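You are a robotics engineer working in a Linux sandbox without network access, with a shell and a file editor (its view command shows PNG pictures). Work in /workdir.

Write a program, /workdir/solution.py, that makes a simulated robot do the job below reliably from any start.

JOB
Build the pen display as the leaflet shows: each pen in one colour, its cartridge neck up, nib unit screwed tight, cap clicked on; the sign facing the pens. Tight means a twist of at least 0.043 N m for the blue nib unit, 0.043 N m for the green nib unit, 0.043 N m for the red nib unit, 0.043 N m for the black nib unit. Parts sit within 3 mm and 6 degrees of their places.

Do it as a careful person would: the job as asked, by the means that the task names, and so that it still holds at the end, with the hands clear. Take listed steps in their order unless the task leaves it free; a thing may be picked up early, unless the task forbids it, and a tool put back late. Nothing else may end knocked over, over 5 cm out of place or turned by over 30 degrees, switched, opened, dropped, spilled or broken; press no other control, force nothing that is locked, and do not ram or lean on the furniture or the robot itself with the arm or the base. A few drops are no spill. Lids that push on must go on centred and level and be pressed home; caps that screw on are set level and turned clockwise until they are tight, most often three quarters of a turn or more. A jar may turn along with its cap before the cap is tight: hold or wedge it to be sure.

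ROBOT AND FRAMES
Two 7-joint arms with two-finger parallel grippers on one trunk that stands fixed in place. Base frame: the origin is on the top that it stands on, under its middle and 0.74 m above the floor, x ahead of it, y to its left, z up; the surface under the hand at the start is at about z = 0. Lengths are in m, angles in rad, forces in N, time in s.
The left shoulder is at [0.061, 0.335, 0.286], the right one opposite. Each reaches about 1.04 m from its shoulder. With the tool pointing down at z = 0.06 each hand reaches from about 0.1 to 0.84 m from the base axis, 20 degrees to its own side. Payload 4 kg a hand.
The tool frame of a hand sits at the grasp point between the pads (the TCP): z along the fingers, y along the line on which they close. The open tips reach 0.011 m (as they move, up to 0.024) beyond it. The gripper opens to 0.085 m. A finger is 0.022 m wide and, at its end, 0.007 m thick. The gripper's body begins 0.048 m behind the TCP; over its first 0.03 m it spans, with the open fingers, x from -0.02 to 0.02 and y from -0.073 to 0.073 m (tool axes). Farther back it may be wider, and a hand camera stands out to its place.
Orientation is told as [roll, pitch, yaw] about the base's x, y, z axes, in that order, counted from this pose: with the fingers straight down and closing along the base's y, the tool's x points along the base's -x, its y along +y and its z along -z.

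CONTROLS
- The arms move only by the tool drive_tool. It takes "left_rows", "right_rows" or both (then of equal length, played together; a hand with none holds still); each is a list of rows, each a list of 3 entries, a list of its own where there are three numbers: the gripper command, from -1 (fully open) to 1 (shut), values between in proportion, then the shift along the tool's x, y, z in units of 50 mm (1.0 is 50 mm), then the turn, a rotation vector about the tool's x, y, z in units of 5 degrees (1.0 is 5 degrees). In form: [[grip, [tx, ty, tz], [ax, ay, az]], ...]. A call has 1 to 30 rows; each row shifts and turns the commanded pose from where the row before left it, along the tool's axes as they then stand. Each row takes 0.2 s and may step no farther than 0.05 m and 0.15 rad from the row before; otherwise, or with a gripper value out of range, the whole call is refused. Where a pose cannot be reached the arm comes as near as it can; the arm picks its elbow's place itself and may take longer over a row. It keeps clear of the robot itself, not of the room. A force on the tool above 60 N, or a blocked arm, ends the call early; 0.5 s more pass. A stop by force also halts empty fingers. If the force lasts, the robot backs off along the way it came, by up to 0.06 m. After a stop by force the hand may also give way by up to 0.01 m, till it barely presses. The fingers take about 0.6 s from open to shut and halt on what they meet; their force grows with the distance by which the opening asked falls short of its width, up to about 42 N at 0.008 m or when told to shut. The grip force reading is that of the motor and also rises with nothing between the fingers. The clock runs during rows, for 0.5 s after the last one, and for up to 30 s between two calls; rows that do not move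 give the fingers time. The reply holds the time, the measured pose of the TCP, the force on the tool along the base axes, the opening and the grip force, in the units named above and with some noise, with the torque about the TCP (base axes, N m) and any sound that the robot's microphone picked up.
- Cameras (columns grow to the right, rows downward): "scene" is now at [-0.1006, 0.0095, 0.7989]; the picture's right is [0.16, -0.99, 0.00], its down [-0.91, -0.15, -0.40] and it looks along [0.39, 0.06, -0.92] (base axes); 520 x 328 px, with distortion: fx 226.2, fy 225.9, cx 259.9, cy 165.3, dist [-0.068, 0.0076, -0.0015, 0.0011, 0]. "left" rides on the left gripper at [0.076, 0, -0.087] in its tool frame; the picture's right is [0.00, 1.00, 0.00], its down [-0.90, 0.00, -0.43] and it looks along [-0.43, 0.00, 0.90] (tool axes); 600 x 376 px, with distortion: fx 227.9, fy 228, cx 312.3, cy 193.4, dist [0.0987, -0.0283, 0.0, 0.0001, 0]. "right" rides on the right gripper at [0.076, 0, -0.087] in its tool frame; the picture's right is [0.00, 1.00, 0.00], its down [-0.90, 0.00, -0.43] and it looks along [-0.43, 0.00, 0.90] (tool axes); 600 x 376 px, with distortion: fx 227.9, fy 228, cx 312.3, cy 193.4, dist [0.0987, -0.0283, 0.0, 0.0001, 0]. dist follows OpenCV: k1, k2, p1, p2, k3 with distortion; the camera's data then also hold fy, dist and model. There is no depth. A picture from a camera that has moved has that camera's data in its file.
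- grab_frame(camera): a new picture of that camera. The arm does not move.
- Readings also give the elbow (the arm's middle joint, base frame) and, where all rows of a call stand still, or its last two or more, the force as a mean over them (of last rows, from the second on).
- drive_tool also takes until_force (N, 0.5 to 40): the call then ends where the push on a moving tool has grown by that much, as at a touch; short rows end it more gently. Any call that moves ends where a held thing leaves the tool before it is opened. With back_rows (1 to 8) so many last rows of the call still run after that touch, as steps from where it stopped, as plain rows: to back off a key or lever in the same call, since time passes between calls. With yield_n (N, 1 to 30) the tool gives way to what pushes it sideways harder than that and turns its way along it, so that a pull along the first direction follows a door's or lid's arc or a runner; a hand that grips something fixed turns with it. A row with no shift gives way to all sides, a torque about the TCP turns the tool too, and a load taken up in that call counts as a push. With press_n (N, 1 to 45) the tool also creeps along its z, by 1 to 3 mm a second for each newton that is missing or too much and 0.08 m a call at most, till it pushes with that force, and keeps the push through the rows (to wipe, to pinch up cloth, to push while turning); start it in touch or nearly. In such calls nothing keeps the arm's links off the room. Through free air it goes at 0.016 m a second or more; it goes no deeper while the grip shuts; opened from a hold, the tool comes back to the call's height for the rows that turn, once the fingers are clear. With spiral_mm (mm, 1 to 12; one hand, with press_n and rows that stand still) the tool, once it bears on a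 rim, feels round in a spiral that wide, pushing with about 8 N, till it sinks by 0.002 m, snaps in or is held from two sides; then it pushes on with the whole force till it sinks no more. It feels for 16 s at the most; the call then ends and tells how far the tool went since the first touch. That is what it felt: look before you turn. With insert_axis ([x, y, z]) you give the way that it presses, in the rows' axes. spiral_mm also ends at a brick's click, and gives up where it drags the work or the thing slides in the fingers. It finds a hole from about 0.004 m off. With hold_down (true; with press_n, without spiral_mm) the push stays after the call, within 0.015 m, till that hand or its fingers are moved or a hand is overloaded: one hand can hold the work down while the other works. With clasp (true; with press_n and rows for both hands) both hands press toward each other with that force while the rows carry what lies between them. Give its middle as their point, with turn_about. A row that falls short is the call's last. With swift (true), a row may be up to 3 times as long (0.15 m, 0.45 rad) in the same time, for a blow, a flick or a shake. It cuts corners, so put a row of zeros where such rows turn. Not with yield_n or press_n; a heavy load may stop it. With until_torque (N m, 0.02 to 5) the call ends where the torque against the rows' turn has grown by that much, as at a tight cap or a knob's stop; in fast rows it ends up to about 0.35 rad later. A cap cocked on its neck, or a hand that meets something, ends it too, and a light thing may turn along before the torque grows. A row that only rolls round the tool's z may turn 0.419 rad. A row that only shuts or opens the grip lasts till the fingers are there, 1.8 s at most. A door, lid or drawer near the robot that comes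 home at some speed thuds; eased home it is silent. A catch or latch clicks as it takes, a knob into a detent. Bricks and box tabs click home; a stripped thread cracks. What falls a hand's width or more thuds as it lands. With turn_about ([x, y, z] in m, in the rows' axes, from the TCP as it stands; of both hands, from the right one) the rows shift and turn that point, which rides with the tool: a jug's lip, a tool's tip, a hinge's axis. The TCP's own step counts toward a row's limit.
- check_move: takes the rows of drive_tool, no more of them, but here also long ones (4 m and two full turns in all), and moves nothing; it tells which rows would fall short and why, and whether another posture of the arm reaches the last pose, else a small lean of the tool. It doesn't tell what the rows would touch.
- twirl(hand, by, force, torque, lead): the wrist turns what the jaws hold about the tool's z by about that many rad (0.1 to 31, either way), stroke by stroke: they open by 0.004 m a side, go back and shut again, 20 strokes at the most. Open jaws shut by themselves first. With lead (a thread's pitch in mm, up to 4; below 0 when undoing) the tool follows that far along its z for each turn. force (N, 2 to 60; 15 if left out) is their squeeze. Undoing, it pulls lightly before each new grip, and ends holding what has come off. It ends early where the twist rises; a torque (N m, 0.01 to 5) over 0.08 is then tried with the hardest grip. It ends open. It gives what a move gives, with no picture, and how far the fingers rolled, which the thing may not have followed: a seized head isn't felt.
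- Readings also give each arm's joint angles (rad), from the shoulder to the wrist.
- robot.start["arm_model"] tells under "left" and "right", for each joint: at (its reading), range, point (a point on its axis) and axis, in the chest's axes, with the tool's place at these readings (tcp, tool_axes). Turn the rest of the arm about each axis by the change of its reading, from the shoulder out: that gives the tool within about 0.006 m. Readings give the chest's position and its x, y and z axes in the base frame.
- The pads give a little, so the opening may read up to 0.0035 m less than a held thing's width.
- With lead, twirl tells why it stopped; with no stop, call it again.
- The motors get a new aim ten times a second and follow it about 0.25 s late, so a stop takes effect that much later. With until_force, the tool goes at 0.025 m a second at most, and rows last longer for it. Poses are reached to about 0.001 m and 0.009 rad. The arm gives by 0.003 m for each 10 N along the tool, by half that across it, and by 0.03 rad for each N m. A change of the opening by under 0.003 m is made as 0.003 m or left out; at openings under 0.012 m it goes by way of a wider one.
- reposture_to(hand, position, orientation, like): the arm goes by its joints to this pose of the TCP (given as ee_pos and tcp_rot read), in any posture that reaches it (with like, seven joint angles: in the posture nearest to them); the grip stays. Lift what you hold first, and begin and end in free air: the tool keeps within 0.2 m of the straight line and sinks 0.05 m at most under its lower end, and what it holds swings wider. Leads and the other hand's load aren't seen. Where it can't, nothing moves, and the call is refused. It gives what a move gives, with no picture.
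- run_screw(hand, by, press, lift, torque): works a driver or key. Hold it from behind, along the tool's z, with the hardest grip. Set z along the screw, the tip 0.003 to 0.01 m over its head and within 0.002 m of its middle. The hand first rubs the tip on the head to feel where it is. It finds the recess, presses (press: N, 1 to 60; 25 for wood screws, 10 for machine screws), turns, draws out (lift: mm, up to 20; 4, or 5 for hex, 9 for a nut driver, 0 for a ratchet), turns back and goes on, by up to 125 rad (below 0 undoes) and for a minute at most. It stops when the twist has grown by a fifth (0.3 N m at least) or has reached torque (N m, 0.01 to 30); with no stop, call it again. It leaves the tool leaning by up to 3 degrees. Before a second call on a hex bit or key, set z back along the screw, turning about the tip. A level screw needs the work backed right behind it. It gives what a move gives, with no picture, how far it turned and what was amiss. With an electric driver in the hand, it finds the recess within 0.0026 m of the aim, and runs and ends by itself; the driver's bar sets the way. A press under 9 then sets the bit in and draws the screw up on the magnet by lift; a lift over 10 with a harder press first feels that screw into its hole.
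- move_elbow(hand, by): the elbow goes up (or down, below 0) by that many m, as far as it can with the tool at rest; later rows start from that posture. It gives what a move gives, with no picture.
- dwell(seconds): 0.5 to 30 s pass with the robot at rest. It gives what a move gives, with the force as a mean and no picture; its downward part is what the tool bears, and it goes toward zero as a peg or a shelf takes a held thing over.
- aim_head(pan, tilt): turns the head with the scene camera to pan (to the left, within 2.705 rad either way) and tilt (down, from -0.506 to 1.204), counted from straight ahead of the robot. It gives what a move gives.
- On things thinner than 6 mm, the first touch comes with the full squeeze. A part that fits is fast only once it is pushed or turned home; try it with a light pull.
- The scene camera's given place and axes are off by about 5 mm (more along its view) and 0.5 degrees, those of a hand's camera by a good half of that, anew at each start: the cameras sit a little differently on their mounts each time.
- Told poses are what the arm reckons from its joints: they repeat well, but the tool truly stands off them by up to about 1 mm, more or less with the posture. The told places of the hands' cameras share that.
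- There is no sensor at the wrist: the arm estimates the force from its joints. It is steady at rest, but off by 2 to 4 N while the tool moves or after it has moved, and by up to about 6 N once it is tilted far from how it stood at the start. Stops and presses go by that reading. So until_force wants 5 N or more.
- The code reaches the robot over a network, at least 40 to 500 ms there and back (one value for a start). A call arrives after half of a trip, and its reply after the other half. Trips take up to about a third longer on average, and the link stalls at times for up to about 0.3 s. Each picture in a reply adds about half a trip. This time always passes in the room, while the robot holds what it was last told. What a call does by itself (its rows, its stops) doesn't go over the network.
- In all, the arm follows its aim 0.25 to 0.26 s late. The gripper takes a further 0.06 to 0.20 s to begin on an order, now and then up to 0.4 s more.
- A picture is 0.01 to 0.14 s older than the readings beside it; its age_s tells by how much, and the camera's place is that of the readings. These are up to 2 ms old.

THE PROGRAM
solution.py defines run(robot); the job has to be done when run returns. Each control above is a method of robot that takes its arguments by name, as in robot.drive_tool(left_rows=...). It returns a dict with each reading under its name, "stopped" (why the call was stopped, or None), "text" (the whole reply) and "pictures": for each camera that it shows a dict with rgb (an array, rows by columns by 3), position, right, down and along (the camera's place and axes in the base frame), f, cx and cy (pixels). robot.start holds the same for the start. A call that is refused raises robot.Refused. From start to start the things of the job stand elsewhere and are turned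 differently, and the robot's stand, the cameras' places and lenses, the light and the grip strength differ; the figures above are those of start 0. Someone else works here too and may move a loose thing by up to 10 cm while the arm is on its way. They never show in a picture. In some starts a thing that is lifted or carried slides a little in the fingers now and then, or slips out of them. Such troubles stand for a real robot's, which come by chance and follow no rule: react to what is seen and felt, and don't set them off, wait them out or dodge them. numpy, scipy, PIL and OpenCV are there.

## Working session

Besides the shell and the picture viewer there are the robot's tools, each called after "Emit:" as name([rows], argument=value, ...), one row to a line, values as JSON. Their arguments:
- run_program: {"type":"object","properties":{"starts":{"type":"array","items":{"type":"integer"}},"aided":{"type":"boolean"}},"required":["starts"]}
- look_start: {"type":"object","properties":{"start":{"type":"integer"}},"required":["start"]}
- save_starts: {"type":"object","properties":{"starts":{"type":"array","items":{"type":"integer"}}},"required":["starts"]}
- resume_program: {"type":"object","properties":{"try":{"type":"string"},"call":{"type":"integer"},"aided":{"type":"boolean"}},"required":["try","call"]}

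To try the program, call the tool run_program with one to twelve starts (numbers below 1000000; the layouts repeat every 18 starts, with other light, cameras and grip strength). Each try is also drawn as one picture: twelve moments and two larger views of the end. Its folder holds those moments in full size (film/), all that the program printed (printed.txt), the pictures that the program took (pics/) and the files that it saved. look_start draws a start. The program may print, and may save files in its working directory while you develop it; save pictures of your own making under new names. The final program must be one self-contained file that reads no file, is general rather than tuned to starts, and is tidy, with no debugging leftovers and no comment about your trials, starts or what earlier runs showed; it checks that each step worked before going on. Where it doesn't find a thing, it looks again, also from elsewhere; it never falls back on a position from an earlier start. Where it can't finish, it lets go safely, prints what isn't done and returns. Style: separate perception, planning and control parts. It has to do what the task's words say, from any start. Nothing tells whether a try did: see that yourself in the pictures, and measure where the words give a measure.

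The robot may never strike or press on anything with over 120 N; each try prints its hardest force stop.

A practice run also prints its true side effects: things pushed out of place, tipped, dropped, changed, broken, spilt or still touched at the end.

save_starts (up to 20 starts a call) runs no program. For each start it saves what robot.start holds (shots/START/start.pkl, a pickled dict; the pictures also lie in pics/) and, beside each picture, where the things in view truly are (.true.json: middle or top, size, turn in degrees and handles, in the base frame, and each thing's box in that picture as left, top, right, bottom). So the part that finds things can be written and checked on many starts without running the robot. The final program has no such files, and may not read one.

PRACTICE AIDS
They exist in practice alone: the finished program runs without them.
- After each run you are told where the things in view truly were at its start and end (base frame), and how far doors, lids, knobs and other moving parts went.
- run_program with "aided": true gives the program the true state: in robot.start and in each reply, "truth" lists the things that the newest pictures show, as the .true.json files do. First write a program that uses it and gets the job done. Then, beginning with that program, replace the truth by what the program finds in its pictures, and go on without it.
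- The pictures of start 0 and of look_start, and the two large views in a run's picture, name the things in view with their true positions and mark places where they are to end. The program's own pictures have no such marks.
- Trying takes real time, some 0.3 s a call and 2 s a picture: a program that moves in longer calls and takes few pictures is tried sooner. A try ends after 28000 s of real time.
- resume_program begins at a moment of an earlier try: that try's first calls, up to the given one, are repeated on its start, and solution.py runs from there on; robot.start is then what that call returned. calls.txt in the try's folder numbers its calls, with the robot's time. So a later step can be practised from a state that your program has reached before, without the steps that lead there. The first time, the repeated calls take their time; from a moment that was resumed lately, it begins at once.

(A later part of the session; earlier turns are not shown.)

```bash
cd /workdir/dev/src; cat 44_grasps* 52_eyes*
```

```text
STAND_OFF = 75 * MM
STATION = np.array([0.33, 0, 0.26])
AMPLE = 4 * MM


@dataclass(frozen=True, eq=False)
class Grip:
    """A way to hold a part: the tool's pose in the part's frame, and a cost for how far it is from the best way."""
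    cost: float
    tool: np.ndarray
    width: float
    opening: float

    def tips(self):
        """Points around the ends of the open fingers, in the part's frame."""
        return transform(self.tool, [(x, side * (self.opening / 2 + y), fingertip(self.opening))
                                     for x in np.linspace(-11, 11, 5) * MM for y in (0, 7.5 * MM) for side in (-1, 1)])


@dataclass
class Approach:
    """A pose of a hand at a part, to which it comes along its fingers."""
    cost: float
    hand: object
    tool: np.ndarray

    @property
    def stand_off(self):
        return self.tool @ shift(-Z * STAND_OFF)


@dataclass
class Grasp(Approach):
    """A grip applied to a part where it is, with the room that the fingers have there."""
    grip: Grip
    room: float


@dataclass
class Drag(Approach):
    """A stroke of the shut fingertips that moves a lying part, by rolling or by pushing it."""
    stroke: np.ndarray
    move: np.ndarray
    rolling: bool


def top_grip(kind, extra=0.0, yaw=0.0, pitch=0.0):
    """The tool's pose over a part's upper end, the fingers closing along a direction, and the width that they meet."""
    height = kind.top_grip + extra
    width = kind.width(height, kind.length)
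    return (pose_along(Z * height, -Z, heading(yaw + np.pi / 2)) @ turn(Y * pitch) @ shift(-Z * fingertip(width)), width)


def yaws_of(kind):
    return np.linspace(0, 2 * np.pi, kind.flats or 12, endpoint=False)


def upright_in_hand(place):
    return axis(place)[2] < -np.cos(42 * DEG) and abs(axis(place)[1]) < 0.25


def takeover(kind, place, gap):
    """The other hand's pose, in the holding tool's frame, for taking a part by its upper end; None without room."""
    holder = [Thing('gripper', gripper(round(gap / MM)), np.eye(4)), Thing('wrist', WRIST, np.eye(4))]
    for extra in np.array([0, 2, 4, 6]) * MM:
        tool, width = top_grip(kind, extra, np.pi / 2)
        tool = pose_along(origin(place), axis(place), Y) @ tool
        poses = [tool @ shift(-Z * back) for back in (0, 0.02)]
        points = np.vstack([swept(poses, tool_points(round(width / MM) + more, True)) for more in (0, 14)])
        if clearance(points, holder, 2.5 * MM) > 2.4 * MM:
            return tool
    return None


@functools.cache
def top_grips(kind):
    """The ways to take a part by its upper end. Leaning ones serve where an upright hand can't reach."""
    return [Grip(extra / 4 + abs(pitch) / 12 + (spare < 12), *top_grip(kind, extra * MM, yaw, pitch * DEG),
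                 kind.width(kind.top_grip, kind.length) + spare * MM)
            for extra, yaw, pitch, spare in itertools.product((0, 4), yaws_of(kind), range(-36, 37, 12), (14, 8))]


@functools.cache
def side_grips(kind):
    """The ways to pinch a part from the side, its frame's x pointing down. The best leave its upper end free."""
    grips, best = [], min(kind.top_grip - 14 * MM, kind.length / 2)
    heights = best + np.array([0, -3, -6, -10, -16, 3, 8, 14, 20, 27]) * MM
    for height, pitch, depth, flip in itertools.product(heights, (0, 15, -15, 30, -30), (6, 3.5, 1.5), (1, -1)):
        width = kind.width(height - 11 * MM, height + 11 * MM)
        if not -3 * MM < height < kind.length - 3 * MM or (depth == 1.5) != (width < 8 * MM) or width < 6 * MM:
            continue
        tool = (pose_along(Z * height, X, flip * Z) @ turn(Y * pitch * DEG)
                @ shift(Z * (depth * MM - fingertip(width))))
        blocking = takeover(kind, inverse(shift(Z * 2 * MM) @ tool), width) is None
        cost = abs(height - best) / (10 * MM) + abs(pitch) / 20 + (depth == 3.5) + 6 * blocking
        for roll, spare, aside in itertools.product((0, 15, -15, 30, -30), (16, 11, 7), (0, 2.5, -2.5)):
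            if spare > 7 or not aside:
                grips.append(Grip(cost + abs(roll) / 15 + (16 - spare) / 6 + abs(aside) / 3,
                                  turn(Z * roll * DEG) @ tool @ shift(Y * aside * MM), width, width + spare * MM))
    return grips


def crowding(room):
    """The cost of leaving the fingers little room."""
    return 0.5 * ((AMPLE - room) / MM) ** 2


def rough_grasps(kind, pose, things, most=np.inf):
    """Grips on a part, judged by the room at the fingertips alone: least cost, own cost, grip and tool pose."""
    frames = [(pose, top_grips(kind))]
    if axis(pose)[2] < 0.8 and kind is not SIGN:
        frames.append((pose_along(origin(pose), axis(pose), -Z), side_grips(kind)))
    options = []
    for frame, grips in frames:
        grips = [grip for grip in grips if grip.cost < most]
        tools, tips = frame @ [grip.tool for grip in grips], transform(frame, [grip.tips for grip in grips])
        rooms = clearances(tips.reshape(-1, 3), things, AMPLE).reshape(len(grips), -1).min(1)
        rooms = np.minimum(rooms, tips[..., 2].min(1) + 1.5 * MM)
        tilts = np.arccos(np.clip(-tools[:, 2, 2], -1, 1)) / DEG
        costs = [grip.cost for grip in grips] + np.maximum(tilts - 15, 0) / 15
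        options += [(costs[i] + crowding(rooms[i]), costs[i], grips[i], tools[i])
                    for i in np.flatnonzero((rooms > 0) & (tilts < 50))]
    return sorted(options, key=lambda option: option[0])


def room_for(tool, grip, things):
    """How far the fingers stay from other things as they come in and close."""
    wide, shut = (tool_points(round(gap / MM), True) for gap in (grip.opening, grip.width))
    room = AMPLE
    for points, back in ((wide, 0), (shut, 0), (wide, 0.012), (wide, 0.03), (wide, 0.05)):
        points = transform(tool @ shift(-Z * back), points)
        room = clearance(points, things, min(room, points[:, 2].min() + 1.5 * MM))
        if room < 0:
            break
    return room


def effort(hand, tool):
    """The cost of working at a pose with a hand, which should keep to its own side."""
    return awkwardness(hand, tool) + 20 * max(-hand.side * origin(tool)[1], 0)


def seat_yaws(kind):
    return [0.0] if kind is SIGN else yaws_of(kind)


def can_seat(hand, kind, seat, place):
    return any(awkwardness(hand, seat @ turn(Z * yaw) @ inverse(place)) < np.inf for yaw in seat_yaws(kind))


def plan_grasps(hands, part, seat, things, tried=()):
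    """The best few ways to pick a part up on its way to a seat, the best first."""
    kind, found = part.kind, []
    near = [thing for thing in things if np.linalg.norm(thing.centre - part.centre) < thing.shape.radius + 0.3]
    takers = [hand.other for hand in hands if can_seat(hand.other, kind, seat, inverse(top_grip(kind)[0]))]
    for least, cost, grip, tool in rough_grasps(kind, part.pose, near):
        if len(found) > 5 and least > found[5].cost:
            break
        able = [hand for hand in hands if least + effort(hand, tool) < (found[5].cost if len(found) > 5 else np.inf)
                and hand.arm.ease(tool @ shift(-Z * STAND_OFF)) > 0]
        if not able or (room := room_for(tool, grip, near)) < 0:
            continue
        repeats = sum(np.abs(tool - other)[:3, :3].max() < 0.2 and distance(tool, other) < 8 * MM for other in tried)
        for hand in able:
            place = inverse(grip.tool)
            direct = can_seat(hand, kind, seat, place) if upright_in_hand(place) else hand.other in takers
            total = cost + crowding(room) + effort(hand, tool) + 3 * repeats + 8 * (not direct)
            found.append(Grasp(total, hand, tool, grip, room))
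        found.sort(key=lambda grasp: grasp.cost)
    return found[:12]


def gripped(place, kind, gap):
    """A part's place once the fingers have closed and turned its flats, or else a barrel's corners, to them."""
    place = pose_along(origin(place) * [1, 0, 1], axis(place) * [1, 0, 1], Y if place[1, 0] > 0 else -Y)
    return place @ turn(Z * 30 * DEG * (kind is BARREL and gap > 18 * MM))


def drag_moves(part, things):
    """Level shifts along or across a lying part that lead, by one or two, to where it is easier to grasp."""
    def slides(start, line, lengths):
        for way in (line, -line):
            for length in range(4, lengths[-1] + 1, 4):
                if clearance(body + start + length * MM * way, things, AMPLE) < leeway:
                    break
                if length in lengths:
                    yield length * MM * way

    def cost_after(*moves):
        grasps = rough_grasps(part.kind, shift(sum(moves)) @ part.pose, things, 2.5)
        return (grasps[0][0] if grasps else np.inf) + sum(2 + np.linalg.norm(move) / (30 * MM) for move in moves)

    body = transform(part.pose, part.shape.hull(4 * MM))
    body = body[body[:, 2] > body[:, 2].min() + 5 * MM]
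    leeway, options = min(clearance(body, things, AMPLE), 0) - 0.7 * MM, []
    yaw = np.arctan2(axis(part.pose)[1], axis(part.pose)[0])
    lengths = ((12, 20, 32, 48, 68, 96), (8, 12, 16, 24, 36, 52))
    for quarter, askew in ((0, 0), (0, 12), (0, -12), (1, 0), (1, 20), (1, -20)):
        first, second = (heading(yaw + angle * DEG) for angle in (90 * quarter + askew, 90 - 90 * quarter))
        for move in slides(0, first, lengths[quarter]):
            cost = cost_after(move)
            further = [cost_after(move, more) for more in slides(move, second, lengths[1 - quarter])] if cost > 7 else []
            options.append((min([cost] + further) + abs(askew) / 12, move))
    return sorted((option for option in options if option[0] < np.inf), key=lambda option: option[0])


class Face:
    """The end of the shut fingers, turned for a stroke: its frame has x ahead and z down, and leans away."""

    def __init__(self, ahead, quarter, lean, sway):
        self.cost = lean / 20 + abs(sway) / 15
        self.frame = pose_along(np.zeros(3), -Z, ahead) @ turn(-Y * lean * DEG) @ turn(X * sway * DEG)
        self.tool = self.frame @ turn(Z * quarter * 90 * DEG) @ shift(-Z * fingertip(0))
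        self.half_length, half_width = np.roll([11 * MM, 7.5 * MM], quarter)
        self.lowest = -np.sign(self.frame[2, 1].round(3)) * half_width


def rolls(part, move, face):
    """Ways to roll a part sideways under the fingertips, as far as their end is long: cost, tool, stroke and move."""
    low, high, radius, *_ = max(part.kind.profile, key=lambda section: section[2] + (section[1] - section[0]) / 20)
    ahead, (forward, sideways, _) = unit(move), face.frame[:3, :3].T
    contact = transform(part.pose, Z * (low + high) / 2 * MM) + radius * MM * unit(np.cross(forward, np.cross(Z, ahead)))
    for length, aside in itertools.product(np.array([19, 13, 9, 5]) * MM, np.array([0, 5, -5]) * MM):
        if length < 2 * face.half_length and abs(ahead @ axis(part.pose)) < 0.1:
            rolled = min(length - 1 * MM, np.linalg.norm(move))
            place = contact + (face.half_length - length) * forward + (aside - face.lowest) * sideways
            yield (abs(aside) / (8 * MM) + 3 * (np.linalg.norm(move) / rolled - 1), shift(place) @ face.tool,
                   rolled * (ahead + forward), rolled * ahead)


def pushes(part, move, face):
    """Ways to push a part from behind with the fingertips: cost, tool, stroke and move."""
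    ahead, body = unit(move), transform(part.pose, part.shape.hull(2 * MM))
    top, fingers = body[:, 2].max(), transform(face.tool, tool_points(0, True))
    for depth in (10, 7, 4):
        tips = fingers[fingers[:, 2] < fingers[:, 2].min() + depth * MM]
        rear = ((body[body[:, 2] > top - (depth + 2) * MM] - part.centre) @ ahead).min()
        place = part.centre + (rear - 4 * MM - (tips @ ahead).max()) * ahead
        place[2] = top - depth * MM - tips[:, 2].min()
        for aside in np.arange(-7.5, 8, 2.5):
            yield (abs(aside) / 5 + (10 - depth) / 4, shift(place + aside * MM * np.cross(Z, ahead)) @ face.tool,
                   move + 4 * MM * ahead, move)


def room_along(tool, stroke, sinking, things):
    """How far the shut fingers stay from other things as they come in, make a stroke and leave."""
    room, points = AMPLE, tool_points(0, True)
    for depths, group in (((sinking,), points[points[:, 2] > -25 * MM][::3]), ((sinking, -0.02, -0.05), points)):
        poses = [shift(share * stroke) @ tool @ shift(Z * depth) for depth in depths for share in np.linspace(0, 1, 5)]
        if room > 0:
            room = clearance(swept(poses, group), things, room)
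    return room


def plan_drags(hands, part, things):
    """The best few ways to bring a hemmed-in part into the open, the best first."""
    near = [thing for thing in things if np.linalg.norm(thing.centre - part.centre) < thing.shape.radius + 0.35]
    options, found = [], []
    for later, wanted in drag_moves(part, near)[:12]:
        for turns in itertools.product(range(4), (0, 20, 35), (0, 12, -12, 25, -25)):
            face = Face(unit(wanted), *turns)
            options += [(later + face.cost + effort(hand, shift(part.centre) @ face.tool), hand, wanted, face)
                        for hand in hands]
    for least, hand, wanted, face in sorted(options, key=lambda option: option[0]):
        if least >= (found[5].cost if len(found) > 5 else np.inf):
            break
        ways = [(*way, method is rolls) for method in (pushes, rolls) for way in method(part, wanted, face)]
        for cost, tool, stroke, move, rolling in ways:
            if least + cost < (found[5].cost if len(found) > 5 else np.inf):
                room = room_along(tool, stroke, 2 * MM * rolling, near)
                ends = [end @ shift(-Z * back) for end in (tool, shift(stroke) @ tool) for back in (0, STAND_OFF)]
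                if room > 0.5 * MM and all(hand.arm.ease(end) > 0 for end in ends):
                    found.append(Drag(least + cost + crowding(room) / 2, hand, tool, stroke, move, rolling))
                    found.sort(key=lambda drag: drag.cost)
    return found[:8]


def offering(hand):
    """The pose in which a hand holds its part out at the station, for the other hand to see or to take."""
    place = hand.held.place
    if upright_in_hand(place):
        return pose_along(STATION, [0, -hand.side, -1], X) @ shift(-origin(place))
    lean = np.arccos(-axis(place)[2]) / 2
    inward = np.array([0, -hand.side * np.sin(lean), -np.cos(lean)])
    return pose_along(STATION, inward, np.sign(axis(place)[0]) * Z) @ shift(-origin(place))


def seatings(hands, kind, seat, place, opening, things):
    """The hands, and the turns about its axis, with which a part at a place in the fingers can be brought to a seat."""
    options = []
    for hand, yaw in itertools.product(hands, seat_yaws(kind)):
        tool = seat @ turn(Z * yaw) @ inverse(place)
        room = clearance(transform(tool, tool_points(round(opening / MM), True)), things, 20 * MM)
        cost = max(awkwardness(hand, shift(Z * rise) @ tool) for rise in (0, 0.08)) + (20 - room / MM) / 8
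        if room > 2 * MM and cost < np.inf:
            options.append((cost + 5 * distance(hand.pose, tool), hand, yaw))
    return [option[1:] for option in sorted(options, key=lambda option: option[0])]


def free_places(hand, things):
    """Poses of the tool that bring its part to rest on a clear bit of the table, the nearest first."""
    part = hand.held
    along = Z if upright_in_hand(part.place) else X
    level = pose_along(np.zeros(3), along, Y) @ inverse(pose_along(origin(part.place), axis(part.place), Y))
    level = level if level[2, 2] < 0 else turn(X * np.pi) @ level
    hull = transform(level @ part.place, part.shape.hull(4 * MM))
    level = shift(-np.r_[hull.mean(0)[:2], hull[:, 2].min()]) @ level
    spots = np.mgrid[0.16:0.45:0.02, -0.5:0.51:0.02, :1].reshape(3, -1).T
    room = clearances(spots + 5 * MM * Z, things, 0.075)
    ease = np.array([hand.arm.ease(pose_along(spot, -Z, X)) for spot in spots])
    costs = np.linalg.norm(spots - origin(hand.pose), axis=1) + 20 * (0.075 - room) + 10 * np.maximum(0.04 - ease, 0)
    tools = [shift(spot) @ turn(Z * yaw) @ level for spot in spots[np.argsort(costs)[:24:3]] for yaw in yaws_of(BARREL)]
    body = np.vstack([tool_points(round(hand.gap / MM) + 12, False), transform(part.place, part.shape.hull(4 * MM))])
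    return [tool for tool in tools if awkwardness(hand, tool) < 2 and clearance(transform(tool, body), things, 0.01) > 0.005]


UNSEEN = Thing('whatever stands on the table', Shape([box((0, 800), (-800, 800), (0, 115), 'grey')]), np.eye(4))
OVERVIEW = {'left': ((0.34, 0.4), (0.34, 0.2), (0.34, 0.2), (0.3, 0), (0.3, 0)),
            'right': ((0.3, -0.45), (0.3, -0.25), (0.46, -0.45), (0.34, -0.25), (0.3, -0.05), (0.3, -0.05))}
SWEEP = ((0.3, -0.2), (0.3, -0.45), (0.3, 0.05), (0.3, 0.3), (0.45, -0.1), (0.15, -0.1), (0.35, 0.5))


class Lookout:
    """Moves the hands about the table and looks through their cameras, to keep the scene up to date."""

    def __init__(self, robot):
        readings = dict(robot.start)
        self.hands = self.left, self.right = [Hand(robot, readings, name) for name in ('left', 'right')]
        self.left.other, self.right.other = self.right, self.left
        self.scene = Scene()

    def reach(self, hand, goal, then=()):
        unseen = [UNSEEN] if self.scene.part(SIGN, 'teal').last_seen is None else []
        return hand.travel(goal, self.scene.known(hand.held) + unseen, then)

    def park(self, hand):
        """Takes a hand out of the other's way."""
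        if distance(hand.pose, hand.parking) > 0.03 and not self.reach(hand, hand.parking):
            hand.withdraw(0.05)
            if not self.reach(hand, hand.parking):
                hand.go_home()
                self.reach(hand, hand.parking)
        if not hand.held:
            hand.open(OPEN_GAP)

    def look(self, hand, targets, height, seen_from=()):
        """Views of places from a height above them, each from another side; those out of reach are left out."""
        self.park(hand.other)
        views, sides = [], list(seen_from)
        for target in targets:
            target = np.r_[target, 0][:3]
            options = outlooks(hand, target, self.scene.known(hand.held), height, [target + side for side in sides[-3:]])
            if any(self.reach(hand, tool) for tool in options[:16]):
                views.append(hand.view())
                sides.append(views[-1].eye - target)
        return views

    def nearest_hand(self, place):
        """The empty hand that can best look at a place."""
        return min(self.hands, key=lambda hand: bool(hand.held) - hand.side * place[1] + 0.2 * distance(hand.pose, shift(
            np.r_[place[:2], 0.2])))

    def survey(self):
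        """Finds the furniture, calibrates both cameras on the stand and finds the parts."""
        scene, views = self.scene, []
        for hand in self.hands:
            hand.line(shift([0.38, origin(hand.pose)[1], 0.36]) @ shift(-origin(hand.pose)) @ hand.pose, 0.045)
        for hand in self.hands:
            views += self.look(hand, OVERVIEW[hand.name], 0.34)
        if not all([scene.find_furniture(thing, views) for thing in scene.furniture[:2]]):
            raise Setback('the stand and the leaflet were not both seen')
        for hand in (self.right, self.left):
            for _ in range(3):
                close = self.look(hand, [scene.stand.centre] * 4, 0.23)
                scene.find_furniture(scene.stand, close[-2:])
                if scene.calibrate(hand.mount, close):
                    break
            views += close
        for thing in scene.furniture[1:]:
            scene.find_furniture(thing, views)
        if scene.rack.place is None or scene.board.place is None:
            raise Setback('the rack and the peg board were not both seen')
        views += self.look(self.left, [scene.rack.centre] * 3, 0.23)
        scene.follow(scene.rack, views[-3:])
        scene.find([part for part in scene.parts if part.kind in (BARREL, CARTRIDGE, SIGN)], views, anywhere=False)
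        around = [(0.11, 0.07), (0.11, -0.07), (0, -0.09), (-0.11, -0.07), (-0.11, 0.07), (0, 0.09)]
        close = self.look(self.right, transform(scene.board.pose, np.c_[around, np.zeros(6)]), 0.21)
        for thing in (scene.stand, scene.board, scene.tray):
            if thing.place is not None:
                scene.follow(thing, close)
        scene.find([part for part in scene.parts if part.place is None], views + close)

    def recover_stand(self):
        """Looks for the stand after it wasn't seen where it had been."""
        stand = self.scene.stand
        self.scene.follow(stand, self.look(self.nearest_hand(stand.centre), [stand.centre] * 2, 0.3))

    def search(self, part):
        """Looks for a part where it was last seen, then all over the table."""
        places = [] if part.last_seen is None else [part.last_seen[:2]]
        for place in places + sorted(SWEEP, key=lambda place: np.linalg.norm(place - places[0]) if places else 0):
            hand = self.nearest_hand(place)
            self.park(hand)
            views = self.look(hand, np.add(place, [(0, 0), (0, 0.04), (0, -0.04), (0, 0)]), 0.23)
            self.scene.review(np.r_[place, 0], views, part, 0.15)
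            self.scene.find([other for other in self.scene.parts if other.place is None], views)
            if part.place is not None:
                return
        raise Setback(f'the {part.name} was not found')

    def inspect(self, hand):
        """Measures with the other camera how a part sits upright in a hand.

        It is seen across the fingers and along them; the second view, in which the fingers centre it, shows by how
        much the two arms disagree.
        """
        part, viewer, station = hand.held, hand.other, offering(hand)
        self.park(viewer)
        if not self.reach(hand, station):
            raise Setback(f'the {part.name} could not be held out')
        target, toward = transform(part.pose, Z * part.kind.top_grip / 2), unit([0, -hand.side, 1])
        eyes = [target + toward * (part.shape.high[1] + away) for away in (0.16, 0.18, 0.21)]
        if not any(self.reach(viewer, looking(eye, target, top)) for eye in eyes for top in (X, X + Z)):
            raise Setback(f'the {part.name} could not be looked at')
        first, tool = viewer.view(), hand.pose
        place, score = fit_held([first], [tool], part, IN_FINGERS)
        note('inspect', part.name, score, place_change(part.place, place))  # DEV
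        if score < FAINT:
            raise Setback(f'the {part.name} was not made out in the fingers')
        part.place = centred(place)
        if self.reach(hand, station @ turn(Z * np.sign(station[:3, 1] @ toward) * -90 * DEG)):
            seen, score = fit_held([viewer.view()], [hand.pose], part, ACROSS_FINGERS)
            note('inspect2', score, place_change(centred(seen), seen), place_change(part.place, centred(seen)))  # DEV
            if score > FAINT:
                part.place = centred(seen)
                disagreement = hand.pose @ seen @ inverse(part.pose)
                part.place = centred(fit_held([first], [disagreement @ tool], part, IN_FINGERS)[0])
```

```bash
cd /workdir/dev/src; cat 54_skills* 60_job*; cat ../prelude.py ../build.py
```

```text
HOVER, ASIDE = 30 * MM, 22 * MM
HOME_WITHIN = 11 * MM
TIGHT = 0.1
THREAD_LEAD, THREAD_TURNS = 2 * MM, 3
PROBES = [0 * X] + [radius * MM * heading(angle * DEG) for radius, angles in (
    (1.2, (0, 180, 90, 270)), (1.9, (45, 225, 135, 315)), (2.8, (0, 180, 90, 270))) for angle in angles]


class Worker(Lookout):
    """The skills of the two hands."""

    def __init__(self, robot):
        super().__init__(robot)
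        self.tried = {part: [] for part in self.scene.parts}
        self.clicked = set()

    def grasps(self, part):
        return plan_grasps(self.hands, part, self.scene.seat(part), self.scene.known(part), self.tried[part])

    def approaches(self, part):
        """The best grasps of a part or, if it is hemmed in, the best ways to draw it out."""
        grasps = self.grasps(part)
        cramped = not grasps or grasps[0].room < 1.5 * MM and len(self.tried[part]) % 4 < 3
        if cramped and axis(part.pose)[2] < 0.5 and part.kind is not SIGN:
            grasps = plan_drags(self.hands, part, self.scene.known(part)) or grasps
        if not grasps:
            raise Setback(f'no way was found to take hold of the {part.name}')
        return grasps

    def spread(self, hand, approach):
        """Sets the opening that an approach needs, clear of all things."""
        gap = approach.grip.opening if isinstance(approach, Grasp) else 0
        if clearance(transform(hand.pose, tool_points(round(gap / MM), False)), self.scene.known(), AMPLE) < AMPLE:
            hand.rise(STAND_OFF)
        hand.open(gap)

    def come_near(self, hand, outer, inner):
        """Goes to a pose in front of a part, unless the hand is about there already; False if there is no way."""
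        return hand.off(outer) < 12 * MM and hand.arm.follow(hand.joints, interpolate(hand.pose, inner)) or self.reach(
            hand, outer, [inner])

    def pick(self, part):
        """Goes near a part and looks at it afresh; then picks it up, or else makes room around it."""
        options, views = self.approaches(part), []
        hand = options[0].hand
        self.park(hand.other)
        self.spread(hand, options[0])
        if not part.carrier:
            views += self.look(hand, [part.centre], 0.17, [origin(options[0].stand_off @ CAMERA_IN_TOOL) - part.centre])
        if not any(self.reach(hand, option.stand_off, [option.tool]) for option in options if option.hand is hand):
            self.tried[part] += [option.tool for option in options[:3]]
            raise Setback(f'there was no way to the {part.name}')
        views.append(hand.view())
        self.scene.review(part.centre, views, part)
        if not self.scene.confirm(part, views):
            raise Setback(f'the {part.name} was not where it had been seen')
        options = self.approaches(part)
        for option in options:
            if option.hand is hand and option.cost < options[0].cost + 4 and self.come_near(hand, option.stand_off, option.tool):
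                self.tried[part].append(option.tool)
                self.spread(hand, option)
                return self.take(part, option) if isinstance(option, Grasp) else self.draw_out(part, option)
        raise Setback(f'the {part.name} called for another approach')

    def take(self, part, grasp):
        hand, tool, grip = grasp.hand, grasp.tool, grasp.grip
        note('take', part.name, hand.name, grasp.cost, grasp.room / MM, grip.cost, grip.opening / MM)  # DEV
        hand.settle(tool @ shift(-Z * 35 * MM), axis(tool))
        if hand.feel(tool, 8) and distance(hand.pose, tool) > 2 * MM:
            hand.withdraw()
            raise Setback(f'the fingers met something on the way to the {part.name}')
        hand.open(0)
        note('shut', hand.gap / MM, grip.width / MM, origin(inverse(tool) @ hand.pose) / MM)  # DEV
        if not max(grip.width - 5.7 * MM, EMPTY_GAP) < hand.gap < grip.width + 5.7 * MM:
            hand.open(grip.opening)
            hand.withdraw()
            raise Setback(f'the fingers did not close on the {part.name}')
        standing = axis(part.pose)[2] > 0.9
        part.put(hand.pose @ gripped(inverse(hand.pose) @ part.pose, part.kind, hand.gap), hand)
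        hand.held = part
        if standing:
            hand.rise(0.09)
        else:
            hand.withdraw(0.09)

    def draw_out(self, part, drag):
        """Rolls or pushes a part that lies against something toward the open."""
        hand, tool = drag.hand, drag.tool
        hand.settle(tool @ shift(-Z * 14 * MM), axis(tool))
        touched = bool(hand.line(tool @ shift(Z * 5 * MM * drag.rolling), 1.2 * MM, until_force=5.5))
        note('drag', part.name, hand.name, drag.rolling, drag.cost, drag.move / MM, touched, origin(inverse(tool) @ hand.pose) / MM)  # DEV
        if touched >= drag.rolling and origin(inverse(tool) @ hand.pose)[2] > -3 * MM:
            hand.line(shift(drag.stroke) @ hand.pose, 2.5 * MM, until_force=15)
            part.put(shift(drag.move) @ part.pose)
        hand.withdraw()

    def hand_over(self, giver):
        """Passes a part that is held from the side to the other hand, which takes it by its upper end."""
        part, taker = giver.held, giver.other
        self.park(taker)
        if not self.reach(giver, offering(giver)):
            raise Setback(f'the {part.name} could not be held out')
        views = [giver.view()]
        part.place = fit_held(views, [giver.pose], part, IN_FINGERS)[0]
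        width = top_grip(part.kind)[1]
        taker.open(width + 14 * MM)
        for _ in range(2):
            if (relative := takeover(part.kind, part.place, giver.gap)) is None:
                return
            tools = sorted((giver.pose @ relative @ turn(Z * roll) for roll in (0, np.pi)),
                           key=lambda tool: awkwardness(taker, tool))
            tool = next((tool for tool in tools if self.come_near(taker, tool @ shift(-Z * 0.065), tool)), None)
            if tool is None:
                raise Setback(f'the {taker.name} hand could not get to the {part.name}')
            if len(views) == 1:
                views.append(taker.view())
                place, score = fit_held(views, [giver.pose] * 2, part, IN_FINGERS + [0, 0.5 * MM, 0, 0, 0, 0])
                note('handover', part.name, score, place_change(part.place, place))  # DEV
                part.place = place
        taker.settle(tool @ shift(-Z * 38 * MM), axis(tool))
        if taker.feel(tool, 8) and distance(taker.pose, tool) > 5 * MM:
            taker.withdraw()
            raise Setback(f'the {taker.name} hand met something on the way to the {part.name}')
        taker.open(0)
        note('shut', taker.gap / MM, width / MM, origin(inverse(tool) @ taker.pose) / MM)  # DEV
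        if not width - 4 * MM < taker.gap < width + 5.7 * MM:
            taker.open(width + 14 * MM)
            taker.withdraw()
            raise Setback(f'the {taker.name} hand did not get hold of the {part.name}')
        part.put(taker.pose @ gripped(inverse(taker.pose) @ part.pose, part.kind, taker.gap), taker)
        giver.held, taker.held = None, part
        giver.open(giver.gap + 25 * MM)
        giver.withdraw()

    def set_down(self, hand):
        """Puts what a hand holds down on a free bit of the table."""
        part = hand.held
        self.park(hand.other)
        for tool in free_places(hand, self.scene.known(part)):
            if self.reach(hand, shift(Z * STAND_OFF) @ tool, [tool]):
                hand.line(shift(Z * 15 * MM) @ tool)
                hand.feel(shift(-Z * 4 * MM) @ tool)
                part.put(part.pose)
                hand.open(hand.gap + 14 * MM)
                hand.withdraw()
                return
        raise Setback(f'there was no free place for the {part.name}')

    def hover(self, hands, part, place, opening):
        """Brings a hand over a seat as if it held the part at a place in its fingers, and looks at the seat afresh.

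        Gives the hand, its view, and the pose in which it would have the part at the seat.
        """
        scene, kind = self.scene, part.kind
        above = shift(Z * (kind.entry - kind.seat + HOVER))
        for hand, yaw in seatings(hands, kind, scene.seat(part), place, opening, scene.known(part)):
            self.park(hand.other)
            tool = scene.seat(part) @ turn(Z * yaw) @ inverse(place)
            if any(self.reach(hand, above @ tool @ shift(Y * aside), [tool]) for aside in (ASIDE, -ASIDE, 0)):
                view = hand.view()
                if not scene.follow(scene.stand, [view]):
                    self.recover_stand()
                    raise Setback('the stand was not where it had been seen')
                if kind in (CARTRIDGE, NIB, CAP):
                    scene.follow_barrel(part.colour, view)
                fresh = scene.seat(part) @ turn(Z * yaw) @ inverse(place)
                note('hover', hand.name, (origin(fresh) - origin(tool)) / MM)  # DEV
                if distance(fresh, tool) > 10 * MM:
                    raise Setback('the stand had been moved')
                return hand, view, fresh
        raise Setback(f'there was no way to the place of the {part.name}')

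    def set_in(self, hand):
        """Lowers the part that a hand holds upright into its seat and lets go of it."""
        part, kind = hand.held, hand.held.kind
        for _ in range(2):
            self.inspect(hand)
            _, view, tool = self.hover([hand], part, part.place, hand.gap + 12 * MM)
            seat = tool @ part.place
            if confirm_held(part, view):
                break
        tool = seat @ inverse(part.place)
        hand.settle(shift(Z * (kind.entry - kind.seat + 4 * MM)) @ tool)
        hand.heard = ''
        if not self.lower(hand, tool):
            hand.line(shift(Z * (kind.entry - kind.seat + HOVER)) @ tool)
            raise Setback(f'the {part.name} did not go in')
        if 'snap' in hand.heard:
            self.clicked.add(part)
        self.scene.delivered.add(part)
        part.put(shift(Z * THREAD_LEAD * THREAD_TURNS * (kind is NIB)) @ seat, self.scene.stand)
        hand.open(hand.gap + 12 * MM)
        hand.withdraw()

    def lower(self, hand, tool):
        """Feels a held part down to its seat; False if it stays on a rim.

        The stand's holes are found by rubbing. A pen would lean along with that, so there the part is lifted each time.
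        """
        def height():
            return origin(hand.pose)[2] - origin(tool)[2]

        on_pen = hand.held.kind in (CARTRIDGE, NIB, CAP)
        for attempt, aside in enumerate(PROBES if on_pen else PROBES[:1]):
            if attempt:
                hand.rise(4 * MM)
                hand.line(shift(aside + Z * (height() + 2 * MM)) @ tool)
            hand.feel(shift(aside - Z * 3 * MM) @ tool)
            note('lowered', hand.held.name, aside / MM, (origin(hand.pose) - origin(tool)) / MM)  # DEV
            if height() < HOME_WITHIN:
                return True
        if not on_pen:
            hand.wait(2, press_n=8, spiral_mm=3, insert_axis=(-hand.pose[2, :3]).tolist())
            note('spiral', (origin(hand.pose) - origin(tool)) / MM)  # DEV
        return height() < HOME_WITHIN

    def screw(self, nib):
        """Screws a nib unit that sits on its barrel tight."""
        grip, width = top_grip(NIB)
        hand, view, tool = self.hover(self.hands, nib, inverse(grip), width + 12 * MM)
        hand.open(width + 12 * MM)
        height = origin(nib.pose)[2] - origin(self.scene.seat(nib))[2]
        hand.settle(shift(Z * (height + 25 * MM)) @ tool)
        if hand.feel(shift(Z * height) @ tool, 8):
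            hand.withdraw()
            raise Setback(f'the fingers met something on the way to the {nib.name}')
        nib.put(self.scene.seat(nib), self.scene.stand)
        stops, left = 0, 2 * np.pi * THREAD_TURNS + 2
        for _ in range(6):
            reply = hand.call('twirl', hand=hand.name, by=max(left, 3), force=20, torque=TIGHT, lead=THREAD_LEAD / MM)
            left -= reply['fingers rolled']
            note('twirl', reply['fingers rolled'], reply['stopped'], hand.gap / MM, (origin(hand.pose) - origin(tool)) / MM)  # DEV
            stops = stops + 1 if 'twist' in (reply['stopped'] or '') and (not stops or reply['fingers rolled'] < 0.5) else 0
            if stops == 2:
                break
        hand.command = 1 - 2 * hand.gap / OPEN_GAP
        hand.withdraw()
        if stops < 2:
            raise Setback(f'the {nib.name} did not come tight')

    def press(self, part):
        """Presses a part home with the shut fingertips, a cap until it clicks; False if it stays too high."""
        place = inverse(pose_along(Z * (part.kind.length + fingertip(0)), -Z, Y))
        hand, _, tool = self.hover(self.hands, part, place, 0)
        hand.open(0)
        hand.settle(shift(Z * (origin(part.pose)[2] - origin(self.scene.seat(part))[2] + 10 * MM)) @ tool)
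        hand.heard = ''
        if not hand.feel(shift(-Z * 6 * MM) @ tool):
            hand.rise(STAND_OFF)
            part.put(None)
            raise Setback(f'the {part.name} was not felt in its place')
        for force in (12, 19, 26, 33, 40, 45, 45) if part.kind is CAP and part not in self.clicked else (12,):
            if 'snap' not in hand.heard:
                hand.move([shift(Z * (origin(hand.pose)[2] - origin(tool)[2])) @ tool] * 8, press_n=force)
                note('press', force, hand.heard, (origin(hand.pose) - origin(tool)) / MM)  # DEV
        if 'snap' in hand.heard:
            self.clicked.add(part)
        height = origin(hand.pose)[2] - origin(tool)[2]
        hand.rise(STAND_OFF)
        part.put(shift(Z * max(height - 2 * MM, 0)) @ self.scene.seat(part), self.scene.stand)
        return height < 2.5 * MM


# ======================================================================================================
# The job
# ======================================================================================================

PATIENCE = 20


class Job:
    """Works through the leaflet's steps in their order, and checks each before the next."""

    def __init__(self, robot):
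        self.worker = Worker(robot)
        self.scene = self.worker.scene
        self.fastened, self.redone, self.done = set(), set(), set()
        self.effort = dict.fromkeys(self.scene.parts, 0)

    def advance(self, part):
        """Takes the next step toward having a part in its place."""
        worker, hand = self.worker, part.carrier
        if part.place is None:
            worker.search(part)
        elif part.carrier is self.scene.stand:
            if part.kind is NIB:
                worker.screw(part)
            elif not worker.press(part) or part.kind is CAP and part not in worker.clicked:
                raise Setback(f'the {part.name} did not go home')
            self.fastened.add(part)
        elif hand not in worker.hands:
            worker.pick(part)
        elif upright_in_hand(part.place) and can_seat(hand, part.kind, self.scene.seat(part), part.place):
            worker.set_in(hand)
            if part.kind not in (NIB, CAP) or part in worker.clicked:
                self.fastened.add(part)
        elif not upright_in_hand(part.place) and takeover(part.kind, part.place, hand.gap) is not None:
            worker.hand_over(hand)
        else:
            worker.set_down(hand)

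    def urgency(self, part):
        """A part in hand or on the stand comes first, then the one that is easiest to grasp."""
        if part.place is None:
            return 30 + 3 * self.effort[part]
        if part.carrier is self.scene.stand or part.carrier in self.worker.hands:
            return -1
        return min((grasp.cost for grasp in self.worker.grasps(part)), default=25) + 3 * max(self.effort[part] - 2, 0)

    def check(self, parts):
        """Looks at a step's parts from several sides. One that seems to stand too high is fastened once more."""
        scene = self.scene
        middle = np.mean([transform(scene.seat(part), part.kind.length * Z) for part in parts], axis=0)
        views = self.worker.look(self.worker.nearest_hand(middle), middle + 0.06 * np.array([Y, -X, -Y]), 0.17)
        if not scene.follow(scene.stand, views):
            self.worker.recover_stand()
            raise Setback('the stand was not where it had been seen')
        for part in parts:
            pose = scene.seated(part, views)
            if pose is not None and (origin(pose)[2] < origin(scene.seat(part))[2] + 3 * MM or part in self.redone):
                self.done.add(part)
            else:
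                self.fastened.discard(part)
                self.done.discard(part)
                self.redone |= set() if pose is None else {part}
                part.put(pose, scene.stand if pose is not None else None)

    def complete(self, kind):
        """Carries out one step of the leaflet; False if a part's patience has run out."""
        parts = [part for part in self.scene.parts if part.kind is kind]
        while not self.done.issuperset(parts):
            checkpoint(self)  # DEV
            left = [part for part in parts if part not in self.fastened]
            part = min(left, key=self.urgency) if left else min(parts, key=self.effort.get)
            self.effort[part] += 1
            if self.effort[part] > PATIENCE:
                return False
            try:
                note('==', part.name if left else 'check', self.effort[part])  # DEV
                self.advance(part) if left else self.check(parts)
            except Setback as setback:
                print(f'Setback: {setback}.')
        return True

    def carry_out(self):
        for _ in range(3):
            try:
                if resumed(self): break  # DEV
                self.worker.survey()
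                break
            except Setback as setback:
                print(f'Setback: {setback}.')
        else:
            return
        for kind in LEAFLET_STEPS:
            if not self.complete(kind):
                return

    def wind_up(self):
        """Puts down whatever is still held, takes the hands clear and tells what isn't done."""
        for hand in sorted(self.worker.hands, key=lambda hand: not hand.held):
            for _ in range(3):
                try:
                    if hand.held:
                        self.worker.set_down(hand)
                    self.worker.park(hand)
                    break
                except Setback as setback:
                    print(f'Setback: {setback}.')
        missing = [part.name for part in self.scene.parts if part not in self.done]
        print('Not done: ' + ', '.join(missing) + '.' if missing else 'The display is built.')


def run(robot):
    robot = watched(robot)  # DEV
    job = Job(robot)
    try:
        job.carry_out()
    except robot.Refused as refusal:
        print(f'The robot refused a call: {refusal}')
    job.wind_up()

# ---------------------------------------------------------------- development hooks
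import pickle, time, os, traceback
np.set_printoptions(suppress=True, precision=2, linewidth=200)
cv2.setNumThreads(1)
LOG = open('log.txt', 'w'); DEVS = dict(calls=0, t=0.0, truth={}, views=[], states={}, job=None, t0=time.time())
KN = {BARREL: 'pen barrel', CARTRIDGE: 'ink cartridge', NIB: 'nib unit', CAP: 'pen cap', BOTTLE: 'ink bottle'}
def note(*a):
    LOG.write(f"{DEVS['calls']:4d} {DEVS['t']:6.1f} " + ' '.join(f'{x:.2f}' if isinstance(x, (float, np.floating)) else str(x) for x in a) + '\n'); LOG.flush()
_print = print
def print(*a):
    note('PRINT', *a); _print(f"[{DEVS['calls']}]", *a)
def tname(p): return 'pen sign' if p.kind is SIGN else p.colour + ' ' + KN[p.kind]
def part_error(part, pose):
    t = DEVS['truth'].get(tname(part)); c = transform(pose, part.shape.centre)
    return f'at {c * 1000} tilt {angle_between(axis(pose), Z) / DEG:.0f}' + (f" err {(c - t['centre']) * 1000} tt {t['tilt']}" if t else '')
def place_change(a, b):
    return f'd{(origin(b) - origin(a)) / MM} r{rotation_of(b @ inverse(a)) / DEG}'
def note_reply(hand, control, reply):
    extra = [l for l in reply['text'].split('\n') if 'heard' in l or 'out of reach' in l]
    st = reply['stopped']
    if extra or control in ('reposture_to', 'move_elbow') or (st and 'as much as was asked' not in st and 'twist' not in st):
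        note('  !', hand.name, control, (st or '')[:160], [e[-110:] for e in extra], *([hand.joints, hand.other.joints] if 'reach' in str(extra) and control == 'drive_tool' else []))
def snapshot(job):
    sc = job.scene
    return dict(things={t.name: (t.place, getattr(t.carrier, 'name', None), t.last_seen) for t in sc.things},
                hands={h.name: (h.mount.correction, h.mount.calibrated, h.command, h.held and h.held.name) for h in job.worker.hands},
                fastened=[p.name for p in job.fastened], done=[p.name for p in job.done], clicked=[p.name for p in job.worker.clicked], delivered=[p.name for p in sc.delivered], truth=dict(DEVS['truth']))
def restore(job, st):
    by = {t.name: t for t in job.scene.things}; by.update({h.name: h for h in job.worker.hands})
    for n, (place, carrier, seen) in st['things'].items():
        by[n].place, by[n].carrier, by[n].last_seen = place, by.get(carrier), seen
    for n, (c, cal, cmd, held) in st['hands'].items():
        h = by[n]; h.mount.correction, h.mount.calibrated, h.command, h.held = c, cal, cmd, by.get(held)
    job.fastened = {by[n] for n in st['fastened']}; job.done = {by[n] for n in st['done']}; DEVS['truth'].update(st['truth'])
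    job.worker.clicked = {by[n] for n in st.get('clicked', ())}; job.scene.delivered = {by[n] for n in st.get('delivered', ())}
def dump():
    pickle.dump({k: DEVS[k] for k in ('views', 'states', 'model')}, open('state.pkl', 'wb'))
def checkpoint(job):
    DEVS['states'][DEVS['calls']] = snapshot(job); dump()
    if STOP and STOP(job): raise SystemExit
def resumed(job):
    DEVS['job'] = job
    if RESUME:
        restore(job, pickle.load(open(RESUME[0], 'rb'))['states'][RESUME[1]]); DEVS['calls'] = RESUME[1]
    return bool(RESUME)
class watched:
    def __init__(self, robot):
        self.robot, self.start, self.Refused = robot, dict(robot.start), robot.Refused
        if RESUME:
            m = pickle.load(open(RESUME[0], 'rb'))['model']
            for k in m: self.start.setdefault(k, m[k])
        DEVS['model'] = {k: v for k, v in self.start.items() if k not in ('pictures', 'truth')}
    def __getattr__(self, name):
        def call(**k):
            r = getattr(self.robot, name)(**k); DEVS['calls'] += 1; DEVS['t'] = r.get('time_s', DEVS['t'])
            for t in r.get('truth', ()): DEVS['truth'][t['name']] = t
            if name == 'grab_frame':
                job = DEVS['job']; pic = {a: b for a, b in r['pictures'][k['camera']].items() if a != 'rgb'}
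                DEVS['views'].append((DEVS['calls'], k['camera'], pic, {h.name: (h.pose, h.gap, h.joints) for h in job.worker.hands}, snapshot(job)))
            return r
        return call
_run = run
def run(robot):
    try: _run(robot)
    except SystemExit: pass
    except Exception: note(traceback.format_exc()); raise
    finally: dump(); note('real', time.time() - DEVS['t0'], 'cpu', time.process_time())
"""build.py final | dev [run call] [--stop expr]"""
import glob,sys
src=''.join(open(f).read() for f in sorted(glob.glob('/workdir/dev/src/*.py')))
a=sys.argv[1:]
if a[0]=='final':
    out=''.join(l for l in src.splitlines(True) if not l.rstrip().endswith('# DEV'))
else:
    stop='None'
    if '--stop' in a: i=a.index('--stop'); stop='lambda job: '+a[i+1]; a=a[:i]
    res=(glob.glob(f'/workdir/runs/{a[1]}*')[0]+'/state.pkl',int(a[2])) if len(a)>1 else None
    out=src+f'\nRESUME={res!r}\nSTOP={stop}\n'+open('/workdir/dev/prelude.py').read()
compile(out,'solution.py','exec'); open('/workdir/solution.py','w').write(out); print(len(out.splitlines()),'lines')
```

```bash
cd /workdir; ls runs | tail -30; cat dev/rv.py dev/lg.sh dev/ed.py dev/g4.py; ls dev; ls runs/016_start1
```

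```text
011_start12
011_start19
011_start2
011_start3
011_start4
011_start5
011_start6
011_start7
011_start8
011_start9
012_start13
012_start14
012_start15
012_start16
012_start17
013_start0
014_start0
015_start0
016_start1
016_start10
016_start11
016_start12
016_start2
016_start3
016_start4
016_start5
016_start6
016_start7
016_start8
016_start9
"""run viewer helpers"""
exec(open('/workdir/dev/lib.py').read())
class H:
    def __init__(s,name,pose,gap,joints,model):
        s.name,s.pose,s.gap,s.joints=name,pose,gap,joints; s.side=1 if name=='left' else -1; s.held=None
        s.arm=Arm(model['arm_model'][name],np.array(model['chest position'])); s.home=pose_along([.33,s.side*.3,.36],-Z,X)
class Run:
    def __init__(s,name):
        s.dir=f'/workdir/runs/{name}'; s.st=pickle.load(open(s.dir+'/state.pkl','rb')); s.V={v[0]:v for v in s.st['views']}
    def scene(s,call,state=None):
        _,cam,pic,hands,snap=s.V[call]; snap=state or snap
        sc=Scene(); hs={n:H(n,*v,s.st['model']) for n,v in hands.items()}; by={t.name:t for t in sc.things}; by.update(hs)
        for n,(place,carrier,seen) in snap['things'].items(): by[n].place,by[n].carrier,by[n].last_seen=place,by.get(carrier),seen
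        for n,h in hs.items(): h.held=by.get(snap['hands'][n][3]); h.other=hs['left' if n=='right' else 'right']
        sc.hands=hs; sc.by=by; sc.truth=snap['truth']; return sc
    def view(s,call):
        _,cam,pic,hands,snap=s.V[call]
        F=sorted(glob.glob(s.dir+'/pics/*.png'),key=lambda f:int(os.path.basename(f).split('_')[0])); n0=os.path.basename(F[0]).split('_')[0]
        F=[f for f in F if not os.path.basename(f).startswith('000_')][-len(s.V):]; f=[F[sorted(s.V).index(call)]]; assert cam in f[0]
        rgb=cv2.imread(f[0])[:,:,::-1].copy(); m=Mount(); m.correction,m.calibrated=s.st['views'][-1][4]['hands'][cam][:2]
        o='left' if cam=='right' else 'right'
        v=View({**pic,'rgb':rgb},m,[hands[cam][:2],hands[o][:2]]); v.rgb=rgb; v.cam=cam; v.call=call; return v
    def show(s,call,at=None,size=60,sc=5,items=None,after=False):
        v=s.view(call); S=s.scene(call,s.st['states'][min(k for k in s.st['states'] if k>=call)] if after else None)
        if items is None: items=[(t.shape,t.pose) for t in S.known() if t.shape is not MAST and (t.centre-v.eye)@axis(v.pose)>0.05]
        im=draw(v,items,sc)
        if at is not None:
            P=S.by[at].centre if isinstance(at,str) and S.by[at].place is not None else S.by[at].last_seen if isinstance(at,str) else at
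            x,y=np.clip(v.project(P),size,[600-size,376-size]).astype(int); im=im[(y-size)*sc:(y+size)*sc,(x-size)*sc:(x+size)*sc]
        return label(im,f'{call} {v.cam}')
if __name__=='__main__' and len(sys.argv)>2 and sys.argv[0].endswith('rv.py'):
    r=Run(sys.argv[1]); at=None if sys.argv[2]=='-' else sys.argv[2]; calls=[int(a) for a in sys.argv[3:]]
    calls=[min(r.V,key=lambda k:(abs(k-c),k)) for c in calls]
    sheet([r.show(c,at,sc=4,size=55) if at else r.show(c,sc=1 if len(calls)>4 else 2 if len(calls)<3 else 1) for c in calls],4 if at else 3 if len(calls)>2 else 1)
#!/bin/bash
# lg.sh RUN from to [pattern to drop]
awk -v a=${2:-0} -v b=${3:-99999} '$1+0>=a && $1+0<=b && $2 ~ /^[0-9.]+$/' /workdir/runs/$1/log.txt | grep -Ev "${4:-settle|follow|move_elbow}" | sed -E 's/ +/ /g; s/\[ /[/g; s/ \]/]/g' | cut -c1-${W:-150}
import glob as _g
def _f(f): return _g.glob('/workdir/dev/src/'+f.replace('.py','')+'*')[0]
def sub(f,old,new):
    p=_f(f); s=open(p).read(); assert s.count(old)==1,(f,s.count(old),old[:80]); open(p,'w').write(s.replace(old,new))
def between(f,start,end,new):
    p=_f(f); s=open(p).read(); assert s.count(start)==1,(f,s.count(start),start); i=s.index(start); j=s.index(end,i+1) if end else len(s); open(p,'w').write(s[:i]+new+s[j:])
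exec(open('/workdir/dev/lib.py').read())
from multiprocessing import Pool
class Fake:
    def __init__(s,st,name):
        s.name=name; s.side=1 if name=='left' else -1
        s.arm=Arm(st['arm_model'][name],np.array(st['chest position']))
        s.joints=np.array(st[name+'_joint angles']); s.pose=rdpose(st,name); s.gap=0.03; s.held=None; s.pose=pose_along([.27,s.side*.56,.36],-Z,heading(s.side*30*DEG))
        s.home=pose_along([.33,s.side*.3,.36],-Z,X)
        s.parking=pose_along([.27,s.side*.56,.36],-Z,heading(180*DEG-s.side*20*DEG))
    def go(s,poses):
        s.joints=s.arm.follow(s.joints,poses)[-1]; s.pose=poses[-1]
def scene(s):
    P=pickle.load(open(f'/workdir/dev/scene{s}.pkl','rb')); sc=Scene()
    for t in sc.things:
        if t.name in P: t.put(P[t.name])
    return sc
def job(s):
    st=load(s)['start']; sc=scene(s); H=[Fake(st,n) for n in('left','right')]; H[0].other,H[1].other=H[1],H[0]
    L=[]
    for p in sc.parts:
        t0=time.time(); G=plan_grasps(H,p,sc.seat(p),sc.known(p)); dt=time.time()-t0
        tilt=angle_between(axis(p.pose),Z)/DEG
        if not G: m=f'{p.name} NONE {p.centre*1000} tilt {tilt:.0f} ({dt:.0f}s)'
        else:
            g=G[0]; pl=inverse(g.grip.tool); top=upright_in_hand(pl); useful=top or takeover(p.kind,pl,g.grip.width) is not None
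            m=f'{p.name} c{g.cost:.1f} {g.hand.name[0]} {"top" if top else "side"} {"" if useful else "USELESS"} room {g.room*1000:.1f} lean {angle_between(axis(g.tool),-Z)/DEG:.0f} ({dt:.0f}s)'
        if (not G or g.room<1.5*MM) and tilt>60:
            t0=time.time(); D=(plan_drags(H,p,sc.known(p))+[None])[0]
            m+=f' | drag {D and (D.hand.name[0],round(angle_between(axis(D.tool),-Z)/DEG),"roll" if D.rolling else "push",round(float(np.linalg.norm(D.move))*1000),round(float(D.cost),1))} ({time.time()-t0:.0f}s)'
        if not G or g.cost>7 or dt>3 or g.room<1.5*MM: L.append(m)
        p.put(sc.seat(p),sc.stand)
    return f'{s}: '+'\n    '.join(L)
if __name__=='__main__':
  with Pool(2) as p:
    for r in p.imap(job,[int(a) for a in sys.argv[1:]] or STARTS): print(r)
build.py
collect.py
collect2.py
crop.py
e1.py
e2.py
e3.py
e4.py
e5.py
e6.py
ed.py
g1.py
g2.py
g3.py
g4.py
g5.py
g6.py
k1.py
k2.py
kin0.py
lg.sh
lib.py
m1.py
m2.py
m3.py
met.py
mount0.pkl
mounts.pkl
p1.py
p2.py
p3.py
p4.py
prelude.py
rv.py
scene0.pkl
scene1.pkl
scene10.pkl
scene11.pkl
scene12.pkl
scene13.pkl
scene14.pkl
scene15.pkl
scene16.pkl
scene17.pkl
scene19.pkl
scene2.pkl
scene3.pkl
scene4.pkl
scene5.pkl
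scene6.pkl
scene7.pkl
scene8.pkl
scene9.pkl
sheet.py
show.py
src
src_015
xlib.py
calls.txt
film
film.png
log.txt
pics
printed.txt
solution.py
state.pkl
```

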